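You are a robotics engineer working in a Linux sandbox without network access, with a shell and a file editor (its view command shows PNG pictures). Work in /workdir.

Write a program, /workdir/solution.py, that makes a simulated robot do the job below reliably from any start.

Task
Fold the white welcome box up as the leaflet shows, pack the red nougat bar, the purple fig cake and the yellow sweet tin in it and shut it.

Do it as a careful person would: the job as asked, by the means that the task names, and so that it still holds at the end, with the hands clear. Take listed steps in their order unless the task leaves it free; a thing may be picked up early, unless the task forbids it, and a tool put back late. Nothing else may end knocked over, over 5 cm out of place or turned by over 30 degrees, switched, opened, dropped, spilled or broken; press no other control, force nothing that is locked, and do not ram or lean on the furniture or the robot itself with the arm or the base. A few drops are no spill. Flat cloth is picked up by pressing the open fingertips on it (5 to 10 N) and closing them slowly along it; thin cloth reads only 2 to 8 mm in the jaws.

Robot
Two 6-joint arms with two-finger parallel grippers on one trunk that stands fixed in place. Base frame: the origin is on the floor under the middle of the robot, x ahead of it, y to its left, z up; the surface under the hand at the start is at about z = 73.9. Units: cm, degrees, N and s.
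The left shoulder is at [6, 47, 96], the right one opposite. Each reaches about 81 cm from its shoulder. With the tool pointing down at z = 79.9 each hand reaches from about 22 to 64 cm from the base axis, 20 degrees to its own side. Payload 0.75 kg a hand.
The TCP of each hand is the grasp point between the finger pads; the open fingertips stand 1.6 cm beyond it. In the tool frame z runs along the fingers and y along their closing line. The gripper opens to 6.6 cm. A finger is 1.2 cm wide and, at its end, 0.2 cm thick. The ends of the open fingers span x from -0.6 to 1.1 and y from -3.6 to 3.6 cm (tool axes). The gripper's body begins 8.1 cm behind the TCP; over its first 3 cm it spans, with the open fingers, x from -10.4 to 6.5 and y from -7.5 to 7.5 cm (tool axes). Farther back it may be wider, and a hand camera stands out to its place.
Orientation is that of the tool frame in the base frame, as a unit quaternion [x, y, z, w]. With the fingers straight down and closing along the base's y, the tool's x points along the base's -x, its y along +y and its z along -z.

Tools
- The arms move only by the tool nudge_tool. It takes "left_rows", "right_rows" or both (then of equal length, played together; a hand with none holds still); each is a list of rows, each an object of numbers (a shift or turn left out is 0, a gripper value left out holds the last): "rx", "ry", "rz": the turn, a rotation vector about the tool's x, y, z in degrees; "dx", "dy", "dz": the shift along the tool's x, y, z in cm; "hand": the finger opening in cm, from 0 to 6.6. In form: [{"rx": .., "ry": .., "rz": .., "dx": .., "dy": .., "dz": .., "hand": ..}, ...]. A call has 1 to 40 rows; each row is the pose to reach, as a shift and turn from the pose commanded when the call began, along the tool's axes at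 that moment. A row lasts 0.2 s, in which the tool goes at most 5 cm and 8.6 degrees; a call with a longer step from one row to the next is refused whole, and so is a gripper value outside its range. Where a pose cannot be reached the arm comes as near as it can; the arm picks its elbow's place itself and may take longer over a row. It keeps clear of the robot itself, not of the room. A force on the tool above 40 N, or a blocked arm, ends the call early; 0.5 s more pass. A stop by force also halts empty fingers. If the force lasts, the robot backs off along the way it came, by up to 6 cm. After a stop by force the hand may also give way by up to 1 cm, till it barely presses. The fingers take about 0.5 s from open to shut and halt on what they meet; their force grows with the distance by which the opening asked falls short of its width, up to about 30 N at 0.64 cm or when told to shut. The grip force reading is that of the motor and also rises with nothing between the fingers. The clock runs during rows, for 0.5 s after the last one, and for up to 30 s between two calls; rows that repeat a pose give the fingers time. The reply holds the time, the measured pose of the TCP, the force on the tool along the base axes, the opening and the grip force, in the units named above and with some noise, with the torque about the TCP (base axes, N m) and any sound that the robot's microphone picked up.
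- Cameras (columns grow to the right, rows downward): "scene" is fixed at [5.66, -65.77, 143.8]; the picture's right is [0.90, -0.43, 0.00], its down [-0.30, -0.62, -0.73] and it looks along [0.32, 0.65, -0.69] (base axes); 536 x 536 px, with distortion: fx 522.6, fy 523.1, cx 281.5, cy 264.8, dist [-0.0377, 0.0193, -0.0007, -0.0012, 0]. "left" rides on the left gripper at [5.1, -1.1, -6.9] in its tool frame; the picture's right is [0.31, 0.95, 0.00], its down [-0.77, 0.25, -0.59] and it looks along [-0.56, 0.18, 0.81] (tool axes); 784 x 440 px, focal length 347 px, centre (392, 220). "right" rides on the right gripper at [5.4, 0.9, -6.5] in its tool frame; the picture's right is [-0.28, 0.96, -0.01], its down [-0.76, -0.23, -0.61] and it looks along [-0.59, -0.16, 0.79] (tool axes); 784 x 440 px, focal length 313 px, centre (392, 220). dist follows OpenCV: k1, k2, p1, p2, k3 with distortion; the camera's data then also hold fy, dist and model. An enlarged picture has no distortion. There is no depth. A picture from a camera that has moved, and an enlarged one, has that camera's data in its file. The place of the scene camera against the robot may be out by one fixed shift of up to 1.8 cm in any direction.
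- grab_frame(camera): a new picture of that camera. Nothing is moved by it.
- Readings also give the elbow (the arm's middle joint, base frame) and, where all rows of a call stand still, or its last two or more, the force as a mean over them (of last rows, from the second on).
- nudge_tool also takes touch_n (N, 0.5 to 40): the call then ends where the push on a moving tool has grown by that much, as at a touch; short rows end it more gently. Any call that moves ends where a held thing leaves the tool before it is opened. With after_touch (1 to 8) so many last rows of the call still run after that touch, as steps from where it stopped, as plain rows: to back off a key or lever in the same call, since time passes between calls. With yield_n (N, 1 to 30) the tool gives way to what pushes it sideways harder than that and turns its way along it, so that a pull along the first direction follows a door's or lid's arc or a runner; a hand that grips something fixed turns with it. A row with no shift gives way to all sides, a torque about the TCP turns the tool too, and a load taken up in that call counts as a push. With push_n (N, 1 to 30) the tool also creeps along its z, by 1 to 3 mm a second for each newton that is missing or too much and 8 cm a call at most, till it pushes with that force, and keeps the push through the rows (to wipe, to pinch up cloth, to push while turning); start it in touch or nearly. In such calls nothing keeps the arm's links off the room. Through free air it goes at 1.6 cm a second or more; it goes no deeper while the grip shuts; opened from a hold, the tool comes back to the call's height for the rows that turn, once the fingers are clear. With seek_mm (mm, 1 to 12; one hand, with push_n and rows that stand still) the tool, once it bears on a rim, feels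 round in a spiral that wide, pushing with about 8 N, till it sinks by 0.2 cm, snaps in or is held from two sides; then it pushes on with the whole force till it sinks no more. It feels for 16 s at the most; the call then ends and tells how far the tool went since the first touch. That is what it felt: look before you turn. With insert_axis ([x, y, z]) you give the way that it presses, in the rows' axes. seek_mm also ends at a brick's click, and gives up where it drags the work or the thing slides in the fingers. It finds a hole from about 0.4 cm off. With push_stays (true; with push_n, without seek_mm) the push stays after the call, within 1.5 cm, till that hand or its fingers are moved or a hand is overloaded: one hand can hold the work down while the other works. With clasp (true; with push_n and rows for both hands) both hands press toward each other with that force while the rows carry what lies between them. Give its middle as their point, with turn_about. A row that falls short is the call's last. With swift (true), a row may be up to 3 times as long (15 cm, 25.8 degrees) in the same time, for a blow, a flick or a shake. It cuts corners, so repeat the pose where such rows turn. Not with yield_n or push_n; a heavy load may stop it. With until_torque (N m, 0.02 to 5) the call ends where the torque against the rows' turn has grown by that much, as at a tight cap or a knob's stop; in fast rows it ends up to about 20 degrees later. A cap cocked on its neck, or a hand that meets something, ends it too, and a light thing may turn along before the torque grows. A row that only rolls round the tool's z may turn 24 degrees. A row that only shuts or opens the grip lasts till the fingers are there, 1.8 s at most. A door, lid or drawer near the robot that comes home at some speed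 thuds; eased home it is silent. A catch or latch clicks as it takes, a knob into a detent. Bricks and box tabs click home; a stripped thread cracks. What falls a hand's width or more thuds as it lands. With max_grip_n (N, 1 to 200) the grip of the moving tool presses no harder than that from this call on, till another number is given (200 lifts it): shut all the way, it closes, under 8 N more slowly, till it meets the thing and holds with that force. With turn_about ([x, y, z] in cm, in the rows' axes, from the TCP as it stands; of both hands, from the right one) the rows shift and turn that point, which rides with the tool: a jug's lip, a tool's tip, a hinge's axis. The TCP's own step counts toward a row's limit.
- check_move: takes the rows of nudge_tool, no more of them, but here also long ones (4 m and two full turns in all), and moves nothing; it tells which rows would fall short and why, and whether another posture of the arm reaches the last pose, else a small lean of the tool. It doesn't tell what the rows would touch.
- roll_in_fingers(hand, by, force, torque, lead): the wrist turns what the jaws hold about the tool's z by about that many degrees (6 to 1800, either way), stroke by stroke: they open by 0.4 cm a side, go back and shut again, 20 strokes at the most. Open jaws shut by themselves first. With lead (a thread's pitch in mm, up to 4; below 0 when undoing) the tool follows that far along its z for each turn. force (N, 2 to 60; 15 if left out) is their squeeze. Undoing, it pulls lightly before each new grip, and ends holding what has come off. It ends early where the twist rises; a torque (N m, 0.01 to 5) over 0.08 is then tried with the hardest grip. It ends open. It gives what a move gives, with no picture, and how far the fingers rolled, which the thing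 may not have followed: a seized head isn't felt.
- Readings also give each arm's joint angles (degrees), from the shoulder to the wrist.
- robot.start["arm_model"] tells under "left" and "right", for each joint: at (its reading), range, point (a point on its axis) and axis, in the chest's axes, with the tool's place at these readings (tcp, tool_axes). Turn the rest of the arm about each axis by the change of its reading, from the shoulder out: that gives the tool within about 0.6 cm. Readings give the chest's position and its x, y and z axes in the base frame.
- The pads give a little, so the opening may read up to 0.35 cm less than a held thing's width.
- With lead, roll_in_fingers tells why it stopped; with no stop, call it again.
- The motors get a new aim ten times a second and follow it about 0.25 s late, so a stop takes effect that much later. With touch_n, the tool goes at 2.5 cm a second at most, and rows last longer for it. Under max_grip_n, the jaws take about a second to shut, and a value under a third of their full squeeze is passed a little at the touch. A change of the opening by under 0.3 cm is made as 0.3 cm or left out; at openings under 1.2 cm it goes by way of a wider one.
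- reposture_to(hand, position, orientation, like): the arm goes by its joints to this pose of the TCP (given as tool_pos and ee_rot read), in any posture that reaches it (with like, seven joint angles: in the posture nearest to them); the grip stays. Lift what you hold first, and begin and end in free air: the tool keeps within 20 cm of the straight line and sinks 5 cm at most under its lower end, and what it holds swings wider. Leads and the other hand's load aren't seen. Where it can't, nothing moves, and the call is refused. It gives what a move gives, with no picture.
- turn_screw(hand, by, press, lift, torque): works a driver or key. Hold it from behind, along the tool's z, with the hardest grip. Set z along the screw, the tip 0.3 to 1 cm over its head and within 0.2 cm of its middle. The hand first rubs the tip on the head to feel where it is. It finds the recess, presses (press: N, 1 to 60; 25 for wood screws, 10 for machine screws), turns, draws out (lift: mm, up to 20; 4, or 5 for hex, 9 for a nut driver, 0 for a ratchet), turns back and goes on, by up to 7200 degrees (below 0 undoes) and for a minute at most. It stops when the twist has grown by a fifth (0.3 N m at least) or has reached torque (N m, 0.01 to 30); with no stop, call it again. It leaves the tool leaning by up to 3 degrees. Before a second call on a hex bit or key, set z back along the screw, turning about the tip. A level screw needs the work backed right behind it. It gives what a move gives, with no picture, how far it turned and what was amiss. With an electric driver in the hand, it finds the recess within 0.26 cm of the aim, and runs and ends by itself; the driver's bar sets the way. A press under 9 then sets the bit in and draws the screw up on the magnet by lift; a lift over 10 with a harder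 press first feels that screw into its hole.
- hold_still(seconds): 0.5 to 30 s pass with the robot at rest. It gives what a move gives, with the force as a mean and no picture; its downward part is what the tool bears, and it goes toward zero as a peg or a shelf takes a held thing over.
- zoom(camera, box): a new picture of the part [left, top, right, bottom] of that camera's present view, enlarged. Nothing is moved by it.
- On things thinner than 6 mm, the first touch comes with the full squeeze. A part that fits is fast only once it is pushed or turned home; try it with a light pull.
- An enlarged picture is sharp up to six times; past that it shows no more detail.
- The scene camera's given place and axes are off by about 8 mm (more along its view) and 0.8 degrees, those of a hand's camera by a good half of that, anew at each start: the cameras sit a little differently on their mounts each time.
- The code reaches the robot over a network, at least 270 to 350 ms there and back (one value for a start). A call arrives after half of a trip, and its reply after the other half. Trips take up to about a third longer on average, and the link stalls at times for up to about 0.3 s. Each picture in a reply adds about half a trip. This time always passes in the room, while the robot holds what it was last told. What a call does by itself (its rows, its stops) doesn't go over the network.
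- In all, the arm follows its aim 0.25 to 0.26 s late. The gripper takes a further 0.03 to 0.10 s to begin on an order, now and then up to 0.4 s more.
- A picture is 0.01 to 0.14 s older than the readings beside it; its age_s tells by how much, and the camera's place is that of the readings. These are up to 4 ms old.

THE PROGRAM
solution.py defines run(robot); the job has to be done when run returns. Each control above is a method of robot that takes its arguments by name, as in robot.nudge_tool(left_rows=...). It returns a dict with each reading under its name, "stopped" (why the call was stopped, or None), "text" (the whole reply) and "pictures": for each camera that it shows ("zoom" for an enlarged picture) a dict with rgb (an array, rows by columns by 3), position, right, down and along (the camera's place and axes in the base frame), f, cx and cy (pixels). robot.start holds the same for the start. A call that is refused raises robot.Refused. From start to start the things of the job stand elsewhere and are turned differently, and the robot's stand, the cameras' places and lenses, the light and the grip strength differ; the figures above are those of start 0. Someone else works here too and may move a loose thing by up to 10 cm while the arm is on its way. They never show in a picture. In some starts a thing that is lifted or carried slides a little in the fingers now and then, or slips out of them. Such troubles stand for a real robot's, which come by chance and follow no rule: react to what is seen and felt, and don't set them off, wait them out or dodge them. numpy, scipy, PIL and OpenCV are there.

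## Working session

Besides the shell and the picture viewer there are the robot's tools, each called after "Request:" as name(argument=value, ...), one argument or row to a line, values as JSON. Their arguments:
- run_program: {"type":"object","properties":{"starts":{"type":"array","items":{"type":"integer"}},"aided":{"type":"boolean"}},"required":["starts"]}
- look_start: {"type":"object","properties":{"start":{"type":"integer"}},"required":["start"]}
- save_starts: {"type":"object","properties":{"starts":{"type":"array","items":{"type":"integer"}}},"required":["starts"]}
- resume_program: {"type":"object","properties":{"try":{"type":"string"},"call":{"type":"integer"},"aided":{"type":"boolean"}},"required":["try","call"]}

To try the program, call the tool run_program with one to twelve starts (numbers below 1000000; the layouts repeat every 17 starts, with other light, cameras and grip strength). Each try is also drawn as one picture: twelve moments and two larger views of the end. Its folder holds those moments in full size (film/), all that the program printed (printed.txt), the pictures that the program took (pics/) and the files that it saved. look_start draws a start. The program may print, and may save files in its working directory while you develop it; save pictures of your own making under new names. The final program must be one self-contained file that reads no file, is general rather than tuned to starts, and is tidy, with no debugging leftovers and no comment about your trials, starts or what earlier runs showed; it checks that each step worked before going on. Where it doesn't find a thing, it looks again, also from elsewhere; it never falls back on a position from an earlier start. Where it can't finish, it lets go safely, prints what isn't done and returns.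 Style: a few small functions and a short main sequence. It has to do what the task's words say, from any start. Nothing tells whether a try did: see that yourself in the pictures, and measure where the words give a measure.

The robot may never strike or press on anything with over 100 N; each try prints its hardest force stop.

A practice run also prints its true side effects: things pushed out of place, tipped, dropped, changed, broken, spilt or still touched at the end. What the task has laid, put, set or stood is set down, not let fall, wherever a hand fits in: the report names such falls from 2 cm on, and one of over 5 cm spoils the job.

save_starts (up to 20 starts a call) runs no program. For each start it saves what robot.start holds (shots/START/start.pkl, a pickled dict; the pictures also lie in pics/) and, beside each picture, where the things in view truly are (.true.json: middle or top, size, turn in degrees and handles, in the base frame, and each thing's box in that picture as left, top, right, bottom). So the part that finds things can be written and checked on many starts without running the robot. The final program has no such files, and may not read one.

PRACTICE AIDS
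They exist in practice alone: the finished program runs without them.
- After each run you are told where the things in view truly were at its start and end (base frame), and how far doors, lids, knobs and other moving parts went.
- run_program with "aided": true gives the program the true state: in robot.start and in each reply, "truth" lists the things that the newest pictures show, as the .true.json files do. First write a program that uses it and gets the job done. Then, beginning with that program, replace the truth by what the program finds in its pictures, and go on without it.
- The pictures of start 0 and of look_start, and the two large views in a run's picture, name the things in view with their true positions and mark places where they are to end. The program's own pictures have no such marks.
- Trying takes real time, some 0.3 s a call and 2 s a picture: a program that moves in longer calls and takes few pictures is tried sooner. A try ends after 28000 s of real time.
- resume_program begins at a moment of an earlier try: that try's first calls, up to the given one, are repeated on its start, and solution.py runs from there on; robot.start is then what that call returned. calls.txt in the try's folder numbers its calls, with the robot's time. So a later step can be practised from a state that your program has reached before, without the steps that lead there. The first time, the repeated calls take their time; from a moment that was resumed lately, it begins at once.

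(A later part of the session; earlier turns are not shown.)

```bash
cd /workdir && wc -l src/*.py && cat src/a_geom.py src/b_arm.py
```

```text
   89 src/a_geom.py
  250 src/b_arm.py
  112 src/c_box.py
  135 src/d_see.py
  150 src/e_track.py
  469 src/f_fold.py
  134 src/g_sweets.py
  124 src/h_main.py
 1463 total
"""Fold the welcome box, pack the three sweets and shut it.  Units: cm, degrees, N."""
import re
from contextlib import suppress
from itertools import product

import cv2
import numpy as np
from scipy.optimize import least_squares
from scipy.spatial.transform import Rotation

HANDS = ('left', 'right')
UP = np.array([0, 0, 1.])
inv, norm = np.linalg.inv, np.linalg.norm


class Failed(Exception):
    """A step could not be done."""


class Stopped(Failed):
    """A move was cut short."""


# ---------------------------------------------------------------- geometry

def pose(R=np.eye(3), p=(0, 0, 0)):
    T = np.eye(4)
    T[:3, :3], T[:3, 3] = R, p
    return T


def rot(x=0., y=0., z=0.):
    """Rotation matrix of a rotation vector."""
    return cv2.Rodrigues(np.radians([x, y, z]).astype(float))[0]


def rotvec(R):
    return np.degrees(Rotation.from_matrix(R[:3, :3]).as_rotvec())


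def twist(x):
    """Pose of a rotation vector and a shift."""
    return pose(rot(*x[:3]), x[3:6])


def unit(v):
    return np.asarray(v, float) / norm(v)


def sin(a):
    return np.sin(np.radians(a))


def cos(a):
    return np.cos(np.radians(a))


def atan2(y, x):
    return np.degrees(np.arctan2(y, x))


def acos(x):
    return np.degrees(np.arccos(np.clip(x, -1, 1)))


def wrap(a, period=360):
    return (a + period / 2) % period - period / 2


def apply(T, points):
    return np.asarray(points, float) @ T[:3, :3].T + T[:3, 3]


def shifted(T, by):
    return pose(T[:3, :3], T[:3, 3] + by)


def blend(A, B, t):
    turn = rotvec(A[:3, :3].T @ B[:3, :3])
    return pose(A[:3, :3] @ rot(*t * turn), A[:3, 3] + t * (B[:3, 3] - A[:3, 3]))


def aim(along, camera):
    """Tool orientation with the fingers along one direction and the camera toward another."""
    z = unit(along)
    x = unit(np.asarray(camera) - z * np.dot(camera, z))
    return np.c_[x, np.cross(z, x), z]


# ---------------------------------------------------------------- arms

UPPER_ARM, FOREARM, WRIST_TO_TCP = np.array([5.955, 0, 30]), 30., 19.974
LINK_TO_TOOL = np.array([[0, 0, 1.], [0, 1, 0], [-1, 0, 0]])
TIP = np.array([0.25, 0, 1.6])                  # middle of the fingertips in the tool frame
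OPEN = 6.6
COMPLIANCE = np.array([1.0, 0.2, 0.22, 0.7, 1.3, 4.])       # degrees per N m, joint by joint


def chain(q):
    """Joint axes, points on them and the tool pose, all relative to the shoulder."""
    upper = rot(z=q[0]) @ rot(y=q[1])
    fore = upper @ rot(y=q[2] - 90) @ rot(x=q[3])
    hand = fore @ rot(y=q[4]) @ rot(x=q[5])
    elbow = upper @ UPPER_ARM
    wrist = elbow + FOREARM * fore[:, 0]
    axes = np.array([UP, upper[:, 1], upper[:, 1], fore[:, 0], fore[:, 1], hand[:, 0]])
    points = np.array([0 * UP, 0 * UP, elbow, wrist, wrist, wrist])
    return axes, points, pose(hand @ LINK_TO_TOOL, wrist + WRIST_TO_TCP * hand[:, 0])


def other_wrist(q):
    """The joint angles that give the same pose with the wrist bent the other way."""
    return np.r_[q[:3], wrap(q[3] + 180), -q[4], wrap(q[5] + 180)]


def solve_joints(T, near=np.zeros(6)):
    """Elbow-up joint angles for a tool pose relative to the shoulder."""
    w = T[:3, 3] - WRIST_TO_TCP * T[:3, 2]
    a, b, d = norm(UPPER_ARM), FOREARM, norm(w)
    crank = atan2(UPPER_ARM[0], UPPER_ARM[2])
    waist = atan2(w[1], w[0])
    shoulder = acos(w[2] / d) - acos((a * a + d * d - b * b) / (2 * a * d)) - crank
    elbow = 180 - acos((a * a + b * b - d * d) / (2 * a * b)) + crank
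    M = (rot(z=waist) @ rot(y=shoulder + elbow - 90)).T @ T[:3, :3] @ LINK_TO_TOOL.T
    q = np.array([waist, shoulder, elbow, atan2(M[1, 0], -M[2, 0]), acos(M[0, 0]), atan2(M[0, 1], M[0, 2])])
    return q if abs(wrap(q[3] - near[3])) <= 90 else other_wrist(q)


def servo_offsets(q, push):
    """What to add to an aim against weight and a wanted push, and the joints' dead bands."""
    axes, points, tool = chain(q)
    elbow, wrist = points[2], points[3]

    def torque(at, force, joints):
        return np.sum(np.cross(at - points, force) * axes, 1) * (np.arange(6) < joints) / 100

    weight = (torque(0.68 * elbow, -7.75 * UP, 2) + torque(0.38 * elbow + 0.62 * wrist, -7.15 * UP, 3)
              + torque(wrist + tool[:3, :3] @ [-1, 0, 8.5], -8.35 * UP, 6))
    load = torque(apply(tool, TIP), push, 6)
    sag = weight * [0, 0.139, 0.135, 0.5, 0.4, 0]
    band = np.array([0.03, 0.105 * abs(weight[1] - load[1]), 0.36, 0.15, 0.15, 0.05])
    return COMPLIANCE * load - sag, band


class Key:
    """A key frame of a hand: fingertip pose, opening, force to press with, cm per row and, if set, the joints."""

    def __init__(self, T, grip=None, push=(0, 0, 0), speed=None, q=None):
        self.T, self.grip, self.push, self.speed, self.q = T, grip, np.asarray(push, float), speed, q


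class Arm:
    """One arm: its readings, its calibration and the pose last commanded."""

    def __init__(self, name, start):
        model = start['arm_model'][name]
        self.name = name
        self.shoulder = np.round(np.add(start['chest position'], model['point'][1]), 1)
        self.limits = np.delete(model['range'], 2, 0)
        self.errors = np.zeros(15)              # joint zeros, shoulder shift, tool turn and shift
        self.tip = TIP.copy()
        self.read(start)
        self.mount = inv(self.tool) @ camera_pose(start['pictures'][name])
        self.command, self.direction = self.tool, np.zeros(6)
        self.goal, self.grip, self.push = self.q, self.width, np.zeros(3)

    def read(self, reply):
        self.tool = pose(Rotation.from_quat(reply[self.name + '_ee_rot']).as_matrix(),
                         reply[self.name + '_tool_pos'])
        roll = reply[self.name + '_joint angles'][4] * (-1 if self.name == 'left' else 1)      # the left reads mirrored
        self.q = solve_joints(shifted(self.tool, -self.shoulder), [0, 0, 0, roll])
        self.width = reply[self.name + '_grip_width']

    def true_tool(self, q, errors=None):
        e = self.errors if errors is None else errors
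        return shifted(chain(q + e[:6])[2] @ twist(e[9:]), self.shoulder + e[6:9])

    def tip_pose(self, q=None):
        return self.true_tool(self.q if q is None else q) @ pose(p=self.tip)

    def camera(self):
        return self.true_tool(self.q) @ self.mount

    @property
    def target(self):
        return self.tip_pose(self.goal)

    def joints_for(self, T, near=np.zeros(6)):
        e = self.errors
        tool = shifted(T @ pose(p=-self.tip) @ inv(twist(e[9:])), -self.shoulder - e[6:9])
        return solve_joints(tool, near) - e[:6]

    def room(self, q):
        """How far the joints are from their limits and the arm from being stretched out."""
        return min((q - self.limits[:, 0]).min(), (self.limits[:, 1] - q).min(), q[2] - 14)

    def posture_for(self, poses):
        """The joint angles at the first pose from which the arm follows the others best, and the room left."""
        def room(q):
            least = 12 if q[4] > 0 else 7        # a wrist bent downward is preferred
            for T in poses:
                q = self.joints_for(T, q)
                least = min(least, self.room(q) + np.sign(q[4]) / 10)
            return least

        q = self.joints_for(poses[0])
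        return max(((k, room(k)) for k in (q, other_wrist(q))), key=lambda option: option[1])

    def reaches(self, *poses):
        return self.posture_for(poses)[1] > 4

    def way(self, state, key, n):
        """n rows of (joints, push, opening) from such a state to a key frame."""
        (q, push, grip), start, rows = state, self.tip_pose(state[0]), []
        for t in np.arange(1, n + 1) / n:
            T = blend(start, key.T, t)
            if key.q is None:
                q = self.joints_for(T, q)
            else:
                q = self.slide_to(state[0] + t * (key.q - state[0]), T[:3, 3])
            rows.append((q, push + t * (key.push - push), grip if key.grip is None else grip + t * (key.grip - grip)))
        return rows

    def slide_to(self, q, point):
        """Bring the fingertips to a point with the wrist held stiff."""
        for _ in range(4):
            axes, points, tool = chain(q)
            J = np.radians(np.cross(axes[:3], tool[:3, 3] - points[:3])).T
            q = q + np.r_[np.linalg.solve(J.T @ J + 1e-3 * np.eye(3), J.T @ (point - self.tip_pose(q)[:3, 3])), 0, 0, 0]
        return q

    def rows_needed(self, state, key, speed):
        probe = [state[0]] + [q for q, _, _ in self.way(state, key, 4)]
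        steps = [(inv(self.tip_pose(a)) @ self.tip_pose(b), abs(b - a).max()) for a, b in zip(probe, probe[1:])]
        return int(0.99 + 4 * max(max(norm(D[:3, 3]) / speed, norm(rotvec(D)) / min(7, 2 + 3 * speed), turn / 12, 0.1)
                                  for D, turn in steps))

    def aim_at(self, q, push):
        """The pose to command so that the soft joints come to rest at q."""
        self.direction = np.clip(self.direction + (q - self.goal) / 0.1, -1, 1)
        self.goal, self.push = q, push
        offset, band = servo_offsets(q, push)
        return shifted(chain(q + offset + band * self.direction)[2], self.shoulder)


class Rig:
    """Both arms and the cameras."""

    def __init__(self, robot):
        self.robot, self.clicks, self.carrying = robot, 0, False
        self.arms = {h: Arm(h, robot.start) for h in HANDS}
        for arm in self.arms.values():
            self.anchor(arm, arm.tool)

    def read(self, reply):
        self.reply = reply  # DEV
        self.clicks += ''.join(re.findall('heard.*', reply['text'])).count('click')
        for arm in self.arms.values():
            arm.read(reply)

    def anchor(self, arm, T):
        """Command a pose outright, so that later shifts count from a known one."""
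        try:
            self.read(self.robot.reposture_to(hand=arm.name, position=T[:3, 3].tolist(),
                                              orientation=Rotation.from_matrix(T[:3, :3]).as_quat().tolist()))
            arm.command, arm.anchored = T, True
        except self.robot.Refused:
            arm.command, arm.anchored = arm.tool, False

    def view(self, hand):
        arm, picture = self.arms[hand], self.robot.grab_frame(camera=hand)['pictures'][hand]
        arm.q = solve_joints(shifted(camera_pose(picture) @ inv(arm.mount), -arm.shoulder), arm.q)
        keep(hand, picture, arm.camera())  # DEV
        return View(picture, arm.camera())

    def move(self, speed=2., rest=1, options={}, **keys):
        """Take the fingertips through key frames in straight lines, the hands in step."""
        keys = {h: [k if isinstance(k, Key) else Key(k) for k in (ks if isinstance(ks, list) else [ks])]
                for h, ks in keys.items()}
        plan = {h: [(self.arms[h].goal, self.arms[h].push, self.arms[h].grip)] for h in keys}
        for i in range(max(map(len, keys.values()))):
            now = {h: ks[min(i, len(ks) - 1)] for h, ks in keys.items()}
            n = max(self.arms[h].rows_needed(plan[h][-1], key, key.speed or speed) for h, key in now.items())
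            for h, key in now.items():
                plan[h] += self.arms[h].way(plan[h][-1], key, n)
        for h in keys:
            if min(self.arms[h].room(q) for q, _, _ in plan[h][1:]) < 1.5:
                raise Stopped(f'the {h} arm cannot reach a pose')
        self.send({h: [(self.arms[h].aim_at(q, push), grip) for q, push, grip in rows[1:] + rows[-1:] * rest]
                   for h, rows in plan.items()}, options)

    def travel(self, hand, poses, grip, height):
        """Go up to a height, across and down to the first of some poses, in a posture that suits them all."""
        arm = self.arms[hand]
        start, end = (shifted(T, max(height - T[2, 3], 0) * UP) for T in (arm.target, poses[0]))
        q = arm.posture_for([end, blend(end, poses[0], 0.5), *poses])[0]
        self.move(**{hand: [start, Key(end, grip, speed=4, q=q), poses[0]]})
        servo(arm)  # DEV

    def send(self, rows, options={}):
        """Play rows of (commanded pose, opening)."""
        hands, played, last = list(rows), [], [self.arms[h].command for h in rows]
        for row in zip(*rows.values()):
            steps = [inv(A) @ B for A, (B, _) in zip(last, row)]
            n = 1 + int(max(max(norm(D[:3, 3]) / 4.9, norm(rotvec(D)) / 7.8) for D in steps))
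            played += [[(blend(A, B, (i + 1) / n), grip) for A, (B, grip) in zip(last, row)] for i in range(n)]
            last = [T for T, _ in row]
        while played:
            played = played[self.play(hands, played[:40], options):]

    def play(self, hands, rows, options):
        """One call with as many of the rows as fit into it; returns how many of them are done."""
        arms, call = [self.arms[h] for h in hands], {h + '_rows': [] for h in hands}
        for row in rows:
            steps = [inv(arm.command) @ T for arm, (T, _) in zip(arms, row)]
            if max(norm(rotvec(D)) for D in steps) > 80:
                break
            for h, D, (_, grip) in zip(hands, steps, row):
                values = map(float, [*D[:3, 3], *rotvec(D), np.clip(grip, 0, OPEN)])
                call[h + '_rows'].append(dict(zip(('dx', 'dy', 'dz', 'rx', 'ry', 'rz', 'hand'), values)))
        reply = self.robot.nudge_tool(**call, **options)
        self.read(reply)
        reason = reply['stopped']
        if reason and (self.carrying or 'left the tool' not in reason):
            for arm in self.arms.values():
                self.anchor(arm, arm.aim_at(arm.q, np.zeros(3)))
            raise Stopped(reason)
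        done = int(re.search(r'row (\d+)', reason)[1]) if reason else len(call[hands[0] + '_rows'])
        for arm, (T, grip) in zip(arms, rows[done - 1]):
            arm.command, arm.grip = T, grip
        for arm in self.arms.values():
            if any(key.startswith(arm.name + ' hand out of reach') for key in reply):
                log('   !! out of reach', arm.name, [v for k, v in reply.items() if 'out of reach' in k])  # DEV
                self.anchor(arm, arm.aim_at(arm.q, np.zeros(3)))
            elif reason or (arm in arms and not arm.anchored):
                self.anchor(arm, arm.command)
        return done
```

```bash
cd /workdir && cat src/c_box.py src/e_track.py
```

```text
# ---------------------------------------------------------------- the box
# Box frame: origin in the middle of the floor's card, y toward the front wall, z up.
# A name that ends in + or - tells on which side of x = 0 the panel lies.

HALF = 0.15                                     # half the thickness of the card


def cutting_pattern():
    """For each panel of the flat blank: its parent, a point on its crease, the crease's axis, its outline."""
    def both(half):
        return half + [(-x, y) for x, y in half[::-1]]

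    panels = {
        'floor': (None, None, None, both([(8.15, -8.65), (8.15, 8.65)])),
        'front': ('floor', (0, 8.65), (1, 0), both([(8.17, 8.65), (8.32, 9.2), (8.32, 13.76)])),
        'top': ('front', (0, 13.76), (1, 0), both([(7.9, 13.76), (7.86, 14.45)])),
        'inner': ('top', (0, 14.45), (1, 0), both([(7.86, 14.45), (7.55, 19.23), (6.2, 19.23), (6.03, 19.54),
                                                   (2.92, 19.54), (2.76, 19.23)])),
        'back': ('floor', (0, -8.65), (-1, 0), both([(8.2, -13.75), (8.2, -8.65)])),
        'lid': ('back', (0, -13.75), (-1, 0), both([(7.87, -30.05), (7.87, -13.75)])),
        'flap': ('lid', (0, -30.05), (-1, 0), both([(6.13, -34.32), (7.31, -30.05)]))}
    outlines = {
        'side': [(8.15, -8.33), (13.3, -8.33), (13.3, 8.33), (8.15, 8.33)],
        'front ear': [(13.1, 8.33), (13.1, 12.3), (12.1, 14.29), (8.52, 14.29), (8.52, 8.33)],
        'back ear': [(8.53, -8.33), (8.53, -13.99), (12.12, -13.99), (13.12, -11.98), (13.12, -8.33)],
        'wing': [(7.68, -29.3), (7.91, -29.27), (12.11, -27.62), (12.11, -18.94), (11.33, -17.29),
                 (10.44, -16.01), (9.52, -15.02), (8.65, -14.43), (7.68, -14.29)]}
    for s, n in ((1, '+'), (-1, '-')):
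        creases = {'side': ('floor', (s * 8.15, 0), (0, -s)), 'front ear': ('side' + n, (0, 8.33), (1, 0)),
                   'back ear': ('side' + n, (0, -8.33), (-1, 0)), 'wing': ('lid', (s * 7.68, 0), (0, -s))}
        for name, outline in outlines.items():
            panels[name + n] = (*creases[name], [(s * x, y) for x, y in outline][::s])
    return panels


PANELS = cutting_pattern()
NAMES = list(PANELS)
SLOTS = [[(x - 1.84, 7.82), (x - 1.84, 8.29), (x + 1.84, 8.29), (x + 1.84, 7.82)] for x in (-4.5, 4.5)]


def panel_frames(folds):
    """The poses that take each panel from the flat blank to its place, given the creases' angles."""
    frames = {'floor': np.eye(4)}
    for name, (parent, point, axis, _) in list(PANELS.items())[1:]:
        R, p = rot(*folds.get(name, 0) * np.array(axis)), np.array([*point, 0.])
        frames[name] = frames[parent] @ pose(R, p - R @ p)
    return np.array([frames[name] for name in NAMES])


def within_outline(outline, points):
    A = np.array(outline)
    B, x, y = np.roll(A, -1, 0), points[:, :1], points[:, 1:2]
    slope = (B[:, 0] - A[:, 0]) / (B[:, 1] - A[:, 1] + 1e-12)
    return (((A[:, 1] > y) != (B[:, 1] > y)) & (x < A[:, 0] + slope * (y - A[:, 1]))).sum(1) % 2 == 1


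def cut_edges(spacing=0.3):
    """Points on the cut edges of both faces: their panels, places, tangents and outward normals."""
    found = []
    loops = [(i, PANELS[name][3]) for i, name in enumerate(NAMES)] + [(0, slot) for slot in SLOTS]
    for panel, loop in loops:
        for a, b in zip(np.array(loop), np.roll(loop, -1, 0)):
            n, (tx, ty) = round(norm(b - a) / spacing), unit(b - a)
            points = a + np.outer((np.arange(n) + 0.5) / max(n, 1), b - a)
            if loop not in SLOTS:
                beyond = points + 0.08 * np.array([ty, -tx])
                points = points[~np.any([within_outline(p[3], beyond) for p in PANELS.values()], 0)]
            found += [(panel, *p, z, tx, ty, 0, ty, -tx, 0) for p in points for z in (HALF, -HALF)]
    found = np.array(found)
    return found[:, 0].astype(int), found[:, 1:4], found[:, 4:7], found[:, 7:]


EDGE_PANEL, EDGE_POINT, EDGE_TANGENT, EDGE_NORMAL = cut_edges()


def edge_points(frames, which=slice(None), offset=0):
    F = frames[EDGE_PANEL[which]]
    return np.einsum('nij,nj->ni', F[:, :3, :3], EDGE_POINT[which] + offset) + F[:, :3, 3]


def edges_in_sight(frames, eye):
    """Indices of the edge points that face the eye and that no other panel hides."""
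    points = edge_points(frames)
    facing = np.sum(frames[EDGE_PANEL, :3, 2] * (eye - points), 1) * np.sign(EDGE_POINT[:, 2])
    seen = facing > 0.1 * norm(eye - points, axis=1)
    for i, name in enumerate(NAMES):
        p, e = apply(inv(frames[i]), points), apply(inv(frames[i]), eye)
        for z in (HALF, -HALF):
            t = (z - p[:, 2]) / (e[2] - p[:, 2] + 1e-9)
            k = np.flatnonzero(seen & (t > 0.002) & (t < 1) & (EDGE_PANEL != i))
            seen[k[within_outline(PANELS[name][3], p[k] + t[k, None] * (e - p[k]))]] = False
    return np.flatnonzero(seen)


class Box:
    """Where the box is believed to be and how far its creases are folded."""

    def __init__(self, T):
        self.T, self.folds = T, dict.fromkeys(NAMES[1:], 0.)

    def level(self, z):
        return self.T[2, 3] + z

    def panel(self, name, folds={}):
        return self.T @ panel_frames({**self.folds, **folds})[NAMES.index(name)]

    def crease(self, name, along, folds={}):
        """A frame on a panel's crease, x pointing along the panel as it lay flat."""
        parent, point, (x, y), _ = PANELS[name]
        return self.panel(parent, folds) @ pose(rot(z=atan2(x, -y)), [*(point + along * np.abs([x, y])), 0])


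def find_fingertips(view, brightest, arm):
    """The middle of the open fingertips in the tool frame, from what stays dark in all of a hand's views."""
    corners, found = np.array([[0.55, side * (OPEN / 2 + 0.05), 0] for side in (-1, 1)]), []
    for corner in corners + TIP:
        at, across = view.project([corner, corner + [0, 1, 0]], arm.mount)
        low = np.maximum(at.astype(int) - 70, 0)
        patch = brightest[low[1]:low[1] + 140, low[0]:low[0] + 140]
        dark = np.uint8(patch < np.mean(np.percentile(patch, [3, 80])))
        _, labels, stats, _ = cv2.connectedComponentsWithStats(cv2.morphologyEx(dark, cv2.MORPH_OPEN, np.ones((9, 9))))
        body = cv2.dilate(np.uint8(labels == 1 + stats[1:, 4].argmax()), np.ones((13, 13)))
        pixels, outward = np.argwhere(body & dark)[:, ::-1] + low + 0.5, unit(across - at)[::-1] * [1, -1]
        found.append(pixels[pixels @ outward > max(pixels @ outward) - 1.5].mean(0) + 0.7 * outward)
    fit = least_squares(lambda tip: (view.project(corners + tip, arm.mount) - found).ravel(), TIP)
    log('tip', arm.name, fit.x - TIP, fit.fun)  # DEV
    return fit.x if abs(fit.fun).max() < 3 and norm(fit.x - TIP) < 3 else None


def family(names):
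    """Indices of some panels and of all that hang on them."""
    names = set(names)
    for name, panel in PANELS.items():
        if panel[0] in names:
            names.add(name)
    return [NAMES.index(name) for name in names]


def search_place(box, views, loose, shift, turn, blur):
    """The pose near the believed one at which the panels that are not loose match the views best."""
    frames = box.T @ panel_frames(box.folds)
    shifts = np.c_[np.mgrid[-shift:shift:31j, -shift:shift:31j].reshape(2, -1).T, np.zeros(31 * 31)]
    turns = [box.T @ pose(rot(z=a)) @ inv(box.T) for a in np.linspace(-turn, turn, 25)]
    score = np.zeros((len(turns), len(shifts)))
    for view in views:
        which, maps = edges_in_sight(frames, view.T[:3, 3])[::2], view.edge_maps(blur)
        which = which[~np.isin(EDGE_PANEL[which], family(loose))]
        points, normals = edge_points(frames, which), view.edge_pixels(frames, which)[1]
        for i, T in enumerate(turns):
            score[i] += view.edge_match(maps, view.project(apply(T, points) + shifts[:, None]), normals)[0].sum(1)
    i, j = np.unravel_index(score.argmax(), score.shape)
    return shifted(turns[i] @ box.T, shifts[j])


def likeliest(box, views, choices):
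    """Of some sets of crease angles, the one at which the box matches the views best."""
    maps = [view.edge_maps(3) for view in views]

    def score(folds):
        frames, total = box.T @ panel_frames({**box.folds, **folds}), 0
        for view, edge_maps in zip(views, maps):
            match, shown = view.edge_match(edge_maps, *view.edge_pixels(frames, edges_in_sight(frames, view.T[:3, 3])))
            total += match.sum() - 0.2 * shown.sum()
        return total

    return max(choices, key=score)


def fit_box(box, views, loose):
    """Fit the box's pose and creases closely; returns the share of its edges that fits."""
    start, folds, n = box.T, np.array(list(box.folds.values())), len(box.folds)

    def state(x):
        return start @ pose(rot(z=x[2]), [x[0], x[1], 0]), dict(zip(box.folds, folds + x[3:3 + n]))

    def model(x):
        T, angles = state(x)
        return T @ panel_frames(angles), [view.T @ twist(e) for view, e in zip(views, x[3 + n:].reshape(-1, 6))]

    spread = [1, 1, 3] + [10 if name in loose else 0.5 if box.folds[name] > 2 else 0.03 for name in box.folds]
    spread += [0.15, 0.15, 0.15, 0.1, 0.1, 0.1] * len(views)
    x, _, share = fit_edges(views, model, np.zeros(len(spread)), spread, (7, 5, 4, 3, 2, 1.5, 1.5))
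    box.T, box.folds = state(x)
    return share


def angles(name, low, high):
    return [{name: a} for a in range(low, high + 1, 3)]


def track(box, views, groups):
    """Bring the box up to date; each group lists the states that some of its creases may be in.  True if it fits."""
    before, loose = (box.T, dict(box.folds)), [name for choices in groups for name in choices[0]]
    for far in (False, True):
        if far:
            box.T = search_place(box, views, loose, 13, 40, 6)
        box.T = search_place(box, views, loose, 3.5, 12, 3)
        for choices in groups:
            box.folds.update(likeliest(box, views, choices))
        share = fit_box(box, views, loose)
        seen(box, share, loose)  # DEV
        if share > 0.36:
            return True
        box.T, box.folds = before[0], dict(before[1])
    return False


def hulls_in(mask):
    """The convex hulls of the larger blobs in a mask, largest first."""
    mask = cv2.morphologyEx(cv2.medianBlur(np.uint8(mask), 3), cv2.MORPH_CLOSE, np.ones((7, 7)))
    hulls = [cv2.convexHull(c)[:, 0] for c in cv2.findContours(mask, cv2.RETR_EXTERNAL, cv2.CHAIN_APPROX_SIMPLE)[0]]
    return sorted((h for h in hulls if cv2.contourArea(h) > 300), key=cv2.contourArea, reverse=True)


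def coloured_blobs(view, bounds):
    """Outlines of what has some colour, each drawn where it gives way to the colour around it."""
    seeds = cv2.inRange(view.tint, *bounds) > 0
    for hull in hulls_in(seeds)[:3]:
        away = cv2.distanceTransform(cv2.fillConvexPoly(np.ones(seeds.shape, np.uint8), hull, 0), cv2.DIST_L2, 3)
        own, ground = (np.median(view.tint[k], 0) for k in (seeds & (away == 0), (abs(away - 12) < 3) & ~view.robot))
        yield from hulls_in((away < 9) & ((view.tint - ground) @ (own - ground) > 0.3 * norm(own - ground) ** 2))[:1]


def find_sweet(view, sweet, z, share=0.6):
    """The pose of a sweet that lies at about some height, fitted to its outline; None unless it shows well."""
    def outline(x):
        pixels = view.project(apply(pose(rot(z=x[3]), x[:3]), sweet.corners))
        pixels = pixels[cv2.convexHull(np.float32(pixels), returnPoints=False)[:, 0]]
        return pixels, np.roll(pixels, -1, 0) - pixels

    def misfit(x, rim):
        corners, sides = outline(x)
        normals = sides[:, ::-1] * [1, -1] / norm(sides, axis=1)[:, None]
        return np.r_[np.sum((rim[:, None] - corners) * normals, 2).max(1), (x[2] - z) * 25]

    for hull in coloured_blobs(view, sweet.colour):
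        rim = np.concatenate([np.linspace(a, b, round(norm(b - a) / 2), False) for a, b in zip(hull, np.roll(hull, -1, 0))])
        rim = rim[view.shows(rim)] + 0.5
        middle, (a, b), turn = cv2.minAreaRect(np.float32(view.on_plane(hull, z + 1.5)[:, :2]))
        fit = least_squares(misfit, [*middle, z, turn + 90 * (b > a)], loss='soft_l1', args=(rim,))
        miss = np.percentile(abs(fit.fun), 85) * norm(fit.x[:3] - view.T[:3, 3]) / view.f
        shown = 2 * len(rim) / norm(outline(fit.x)[1], axis=1).sum()
        log('~  sweet', sweet.name, fit.x - [0, 0, z, 0], round(miss, 2), round(shown, 2))  # DEV
        if miss < 0.35 and shown > share and abs(fit.x[2] - z) < 1:
            return pose(rot(z=fit.x[3]), fit.x[:3])
    return None


def bare_table(views, z):
    """Points on the left half of the table's plane, and how far bare table extends round each."""
    grid = np.stack([*np.mgrid[15:70:0.5, 0:65:0.5], np.full((110, 130), z)], -1)
    middle, bare = norm(grid[..., :2] - [42, 25], axis=2) < 13, np.zeros(grid.shape[:2], bool)
    for view in views:
        pixels = view.project(grid)
        shown = view.shows(pixels)
        colour = sample(cv2.blur(view.tint, (3, 3)), pixels)
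        if (shown & middle).any():
            bare |= shown & (abs(colour - np.median(colour[shown & middle], 0)) < [0.15, 0.045]).all(2)
    bare = cv2.medianBlur(np.uint8(np.pad(bare[1:-1, 1:-1], 1)), 3)
    return grid, cv2.distanceTransform(bare, cv2.DIST_L2, 5) / 2
```

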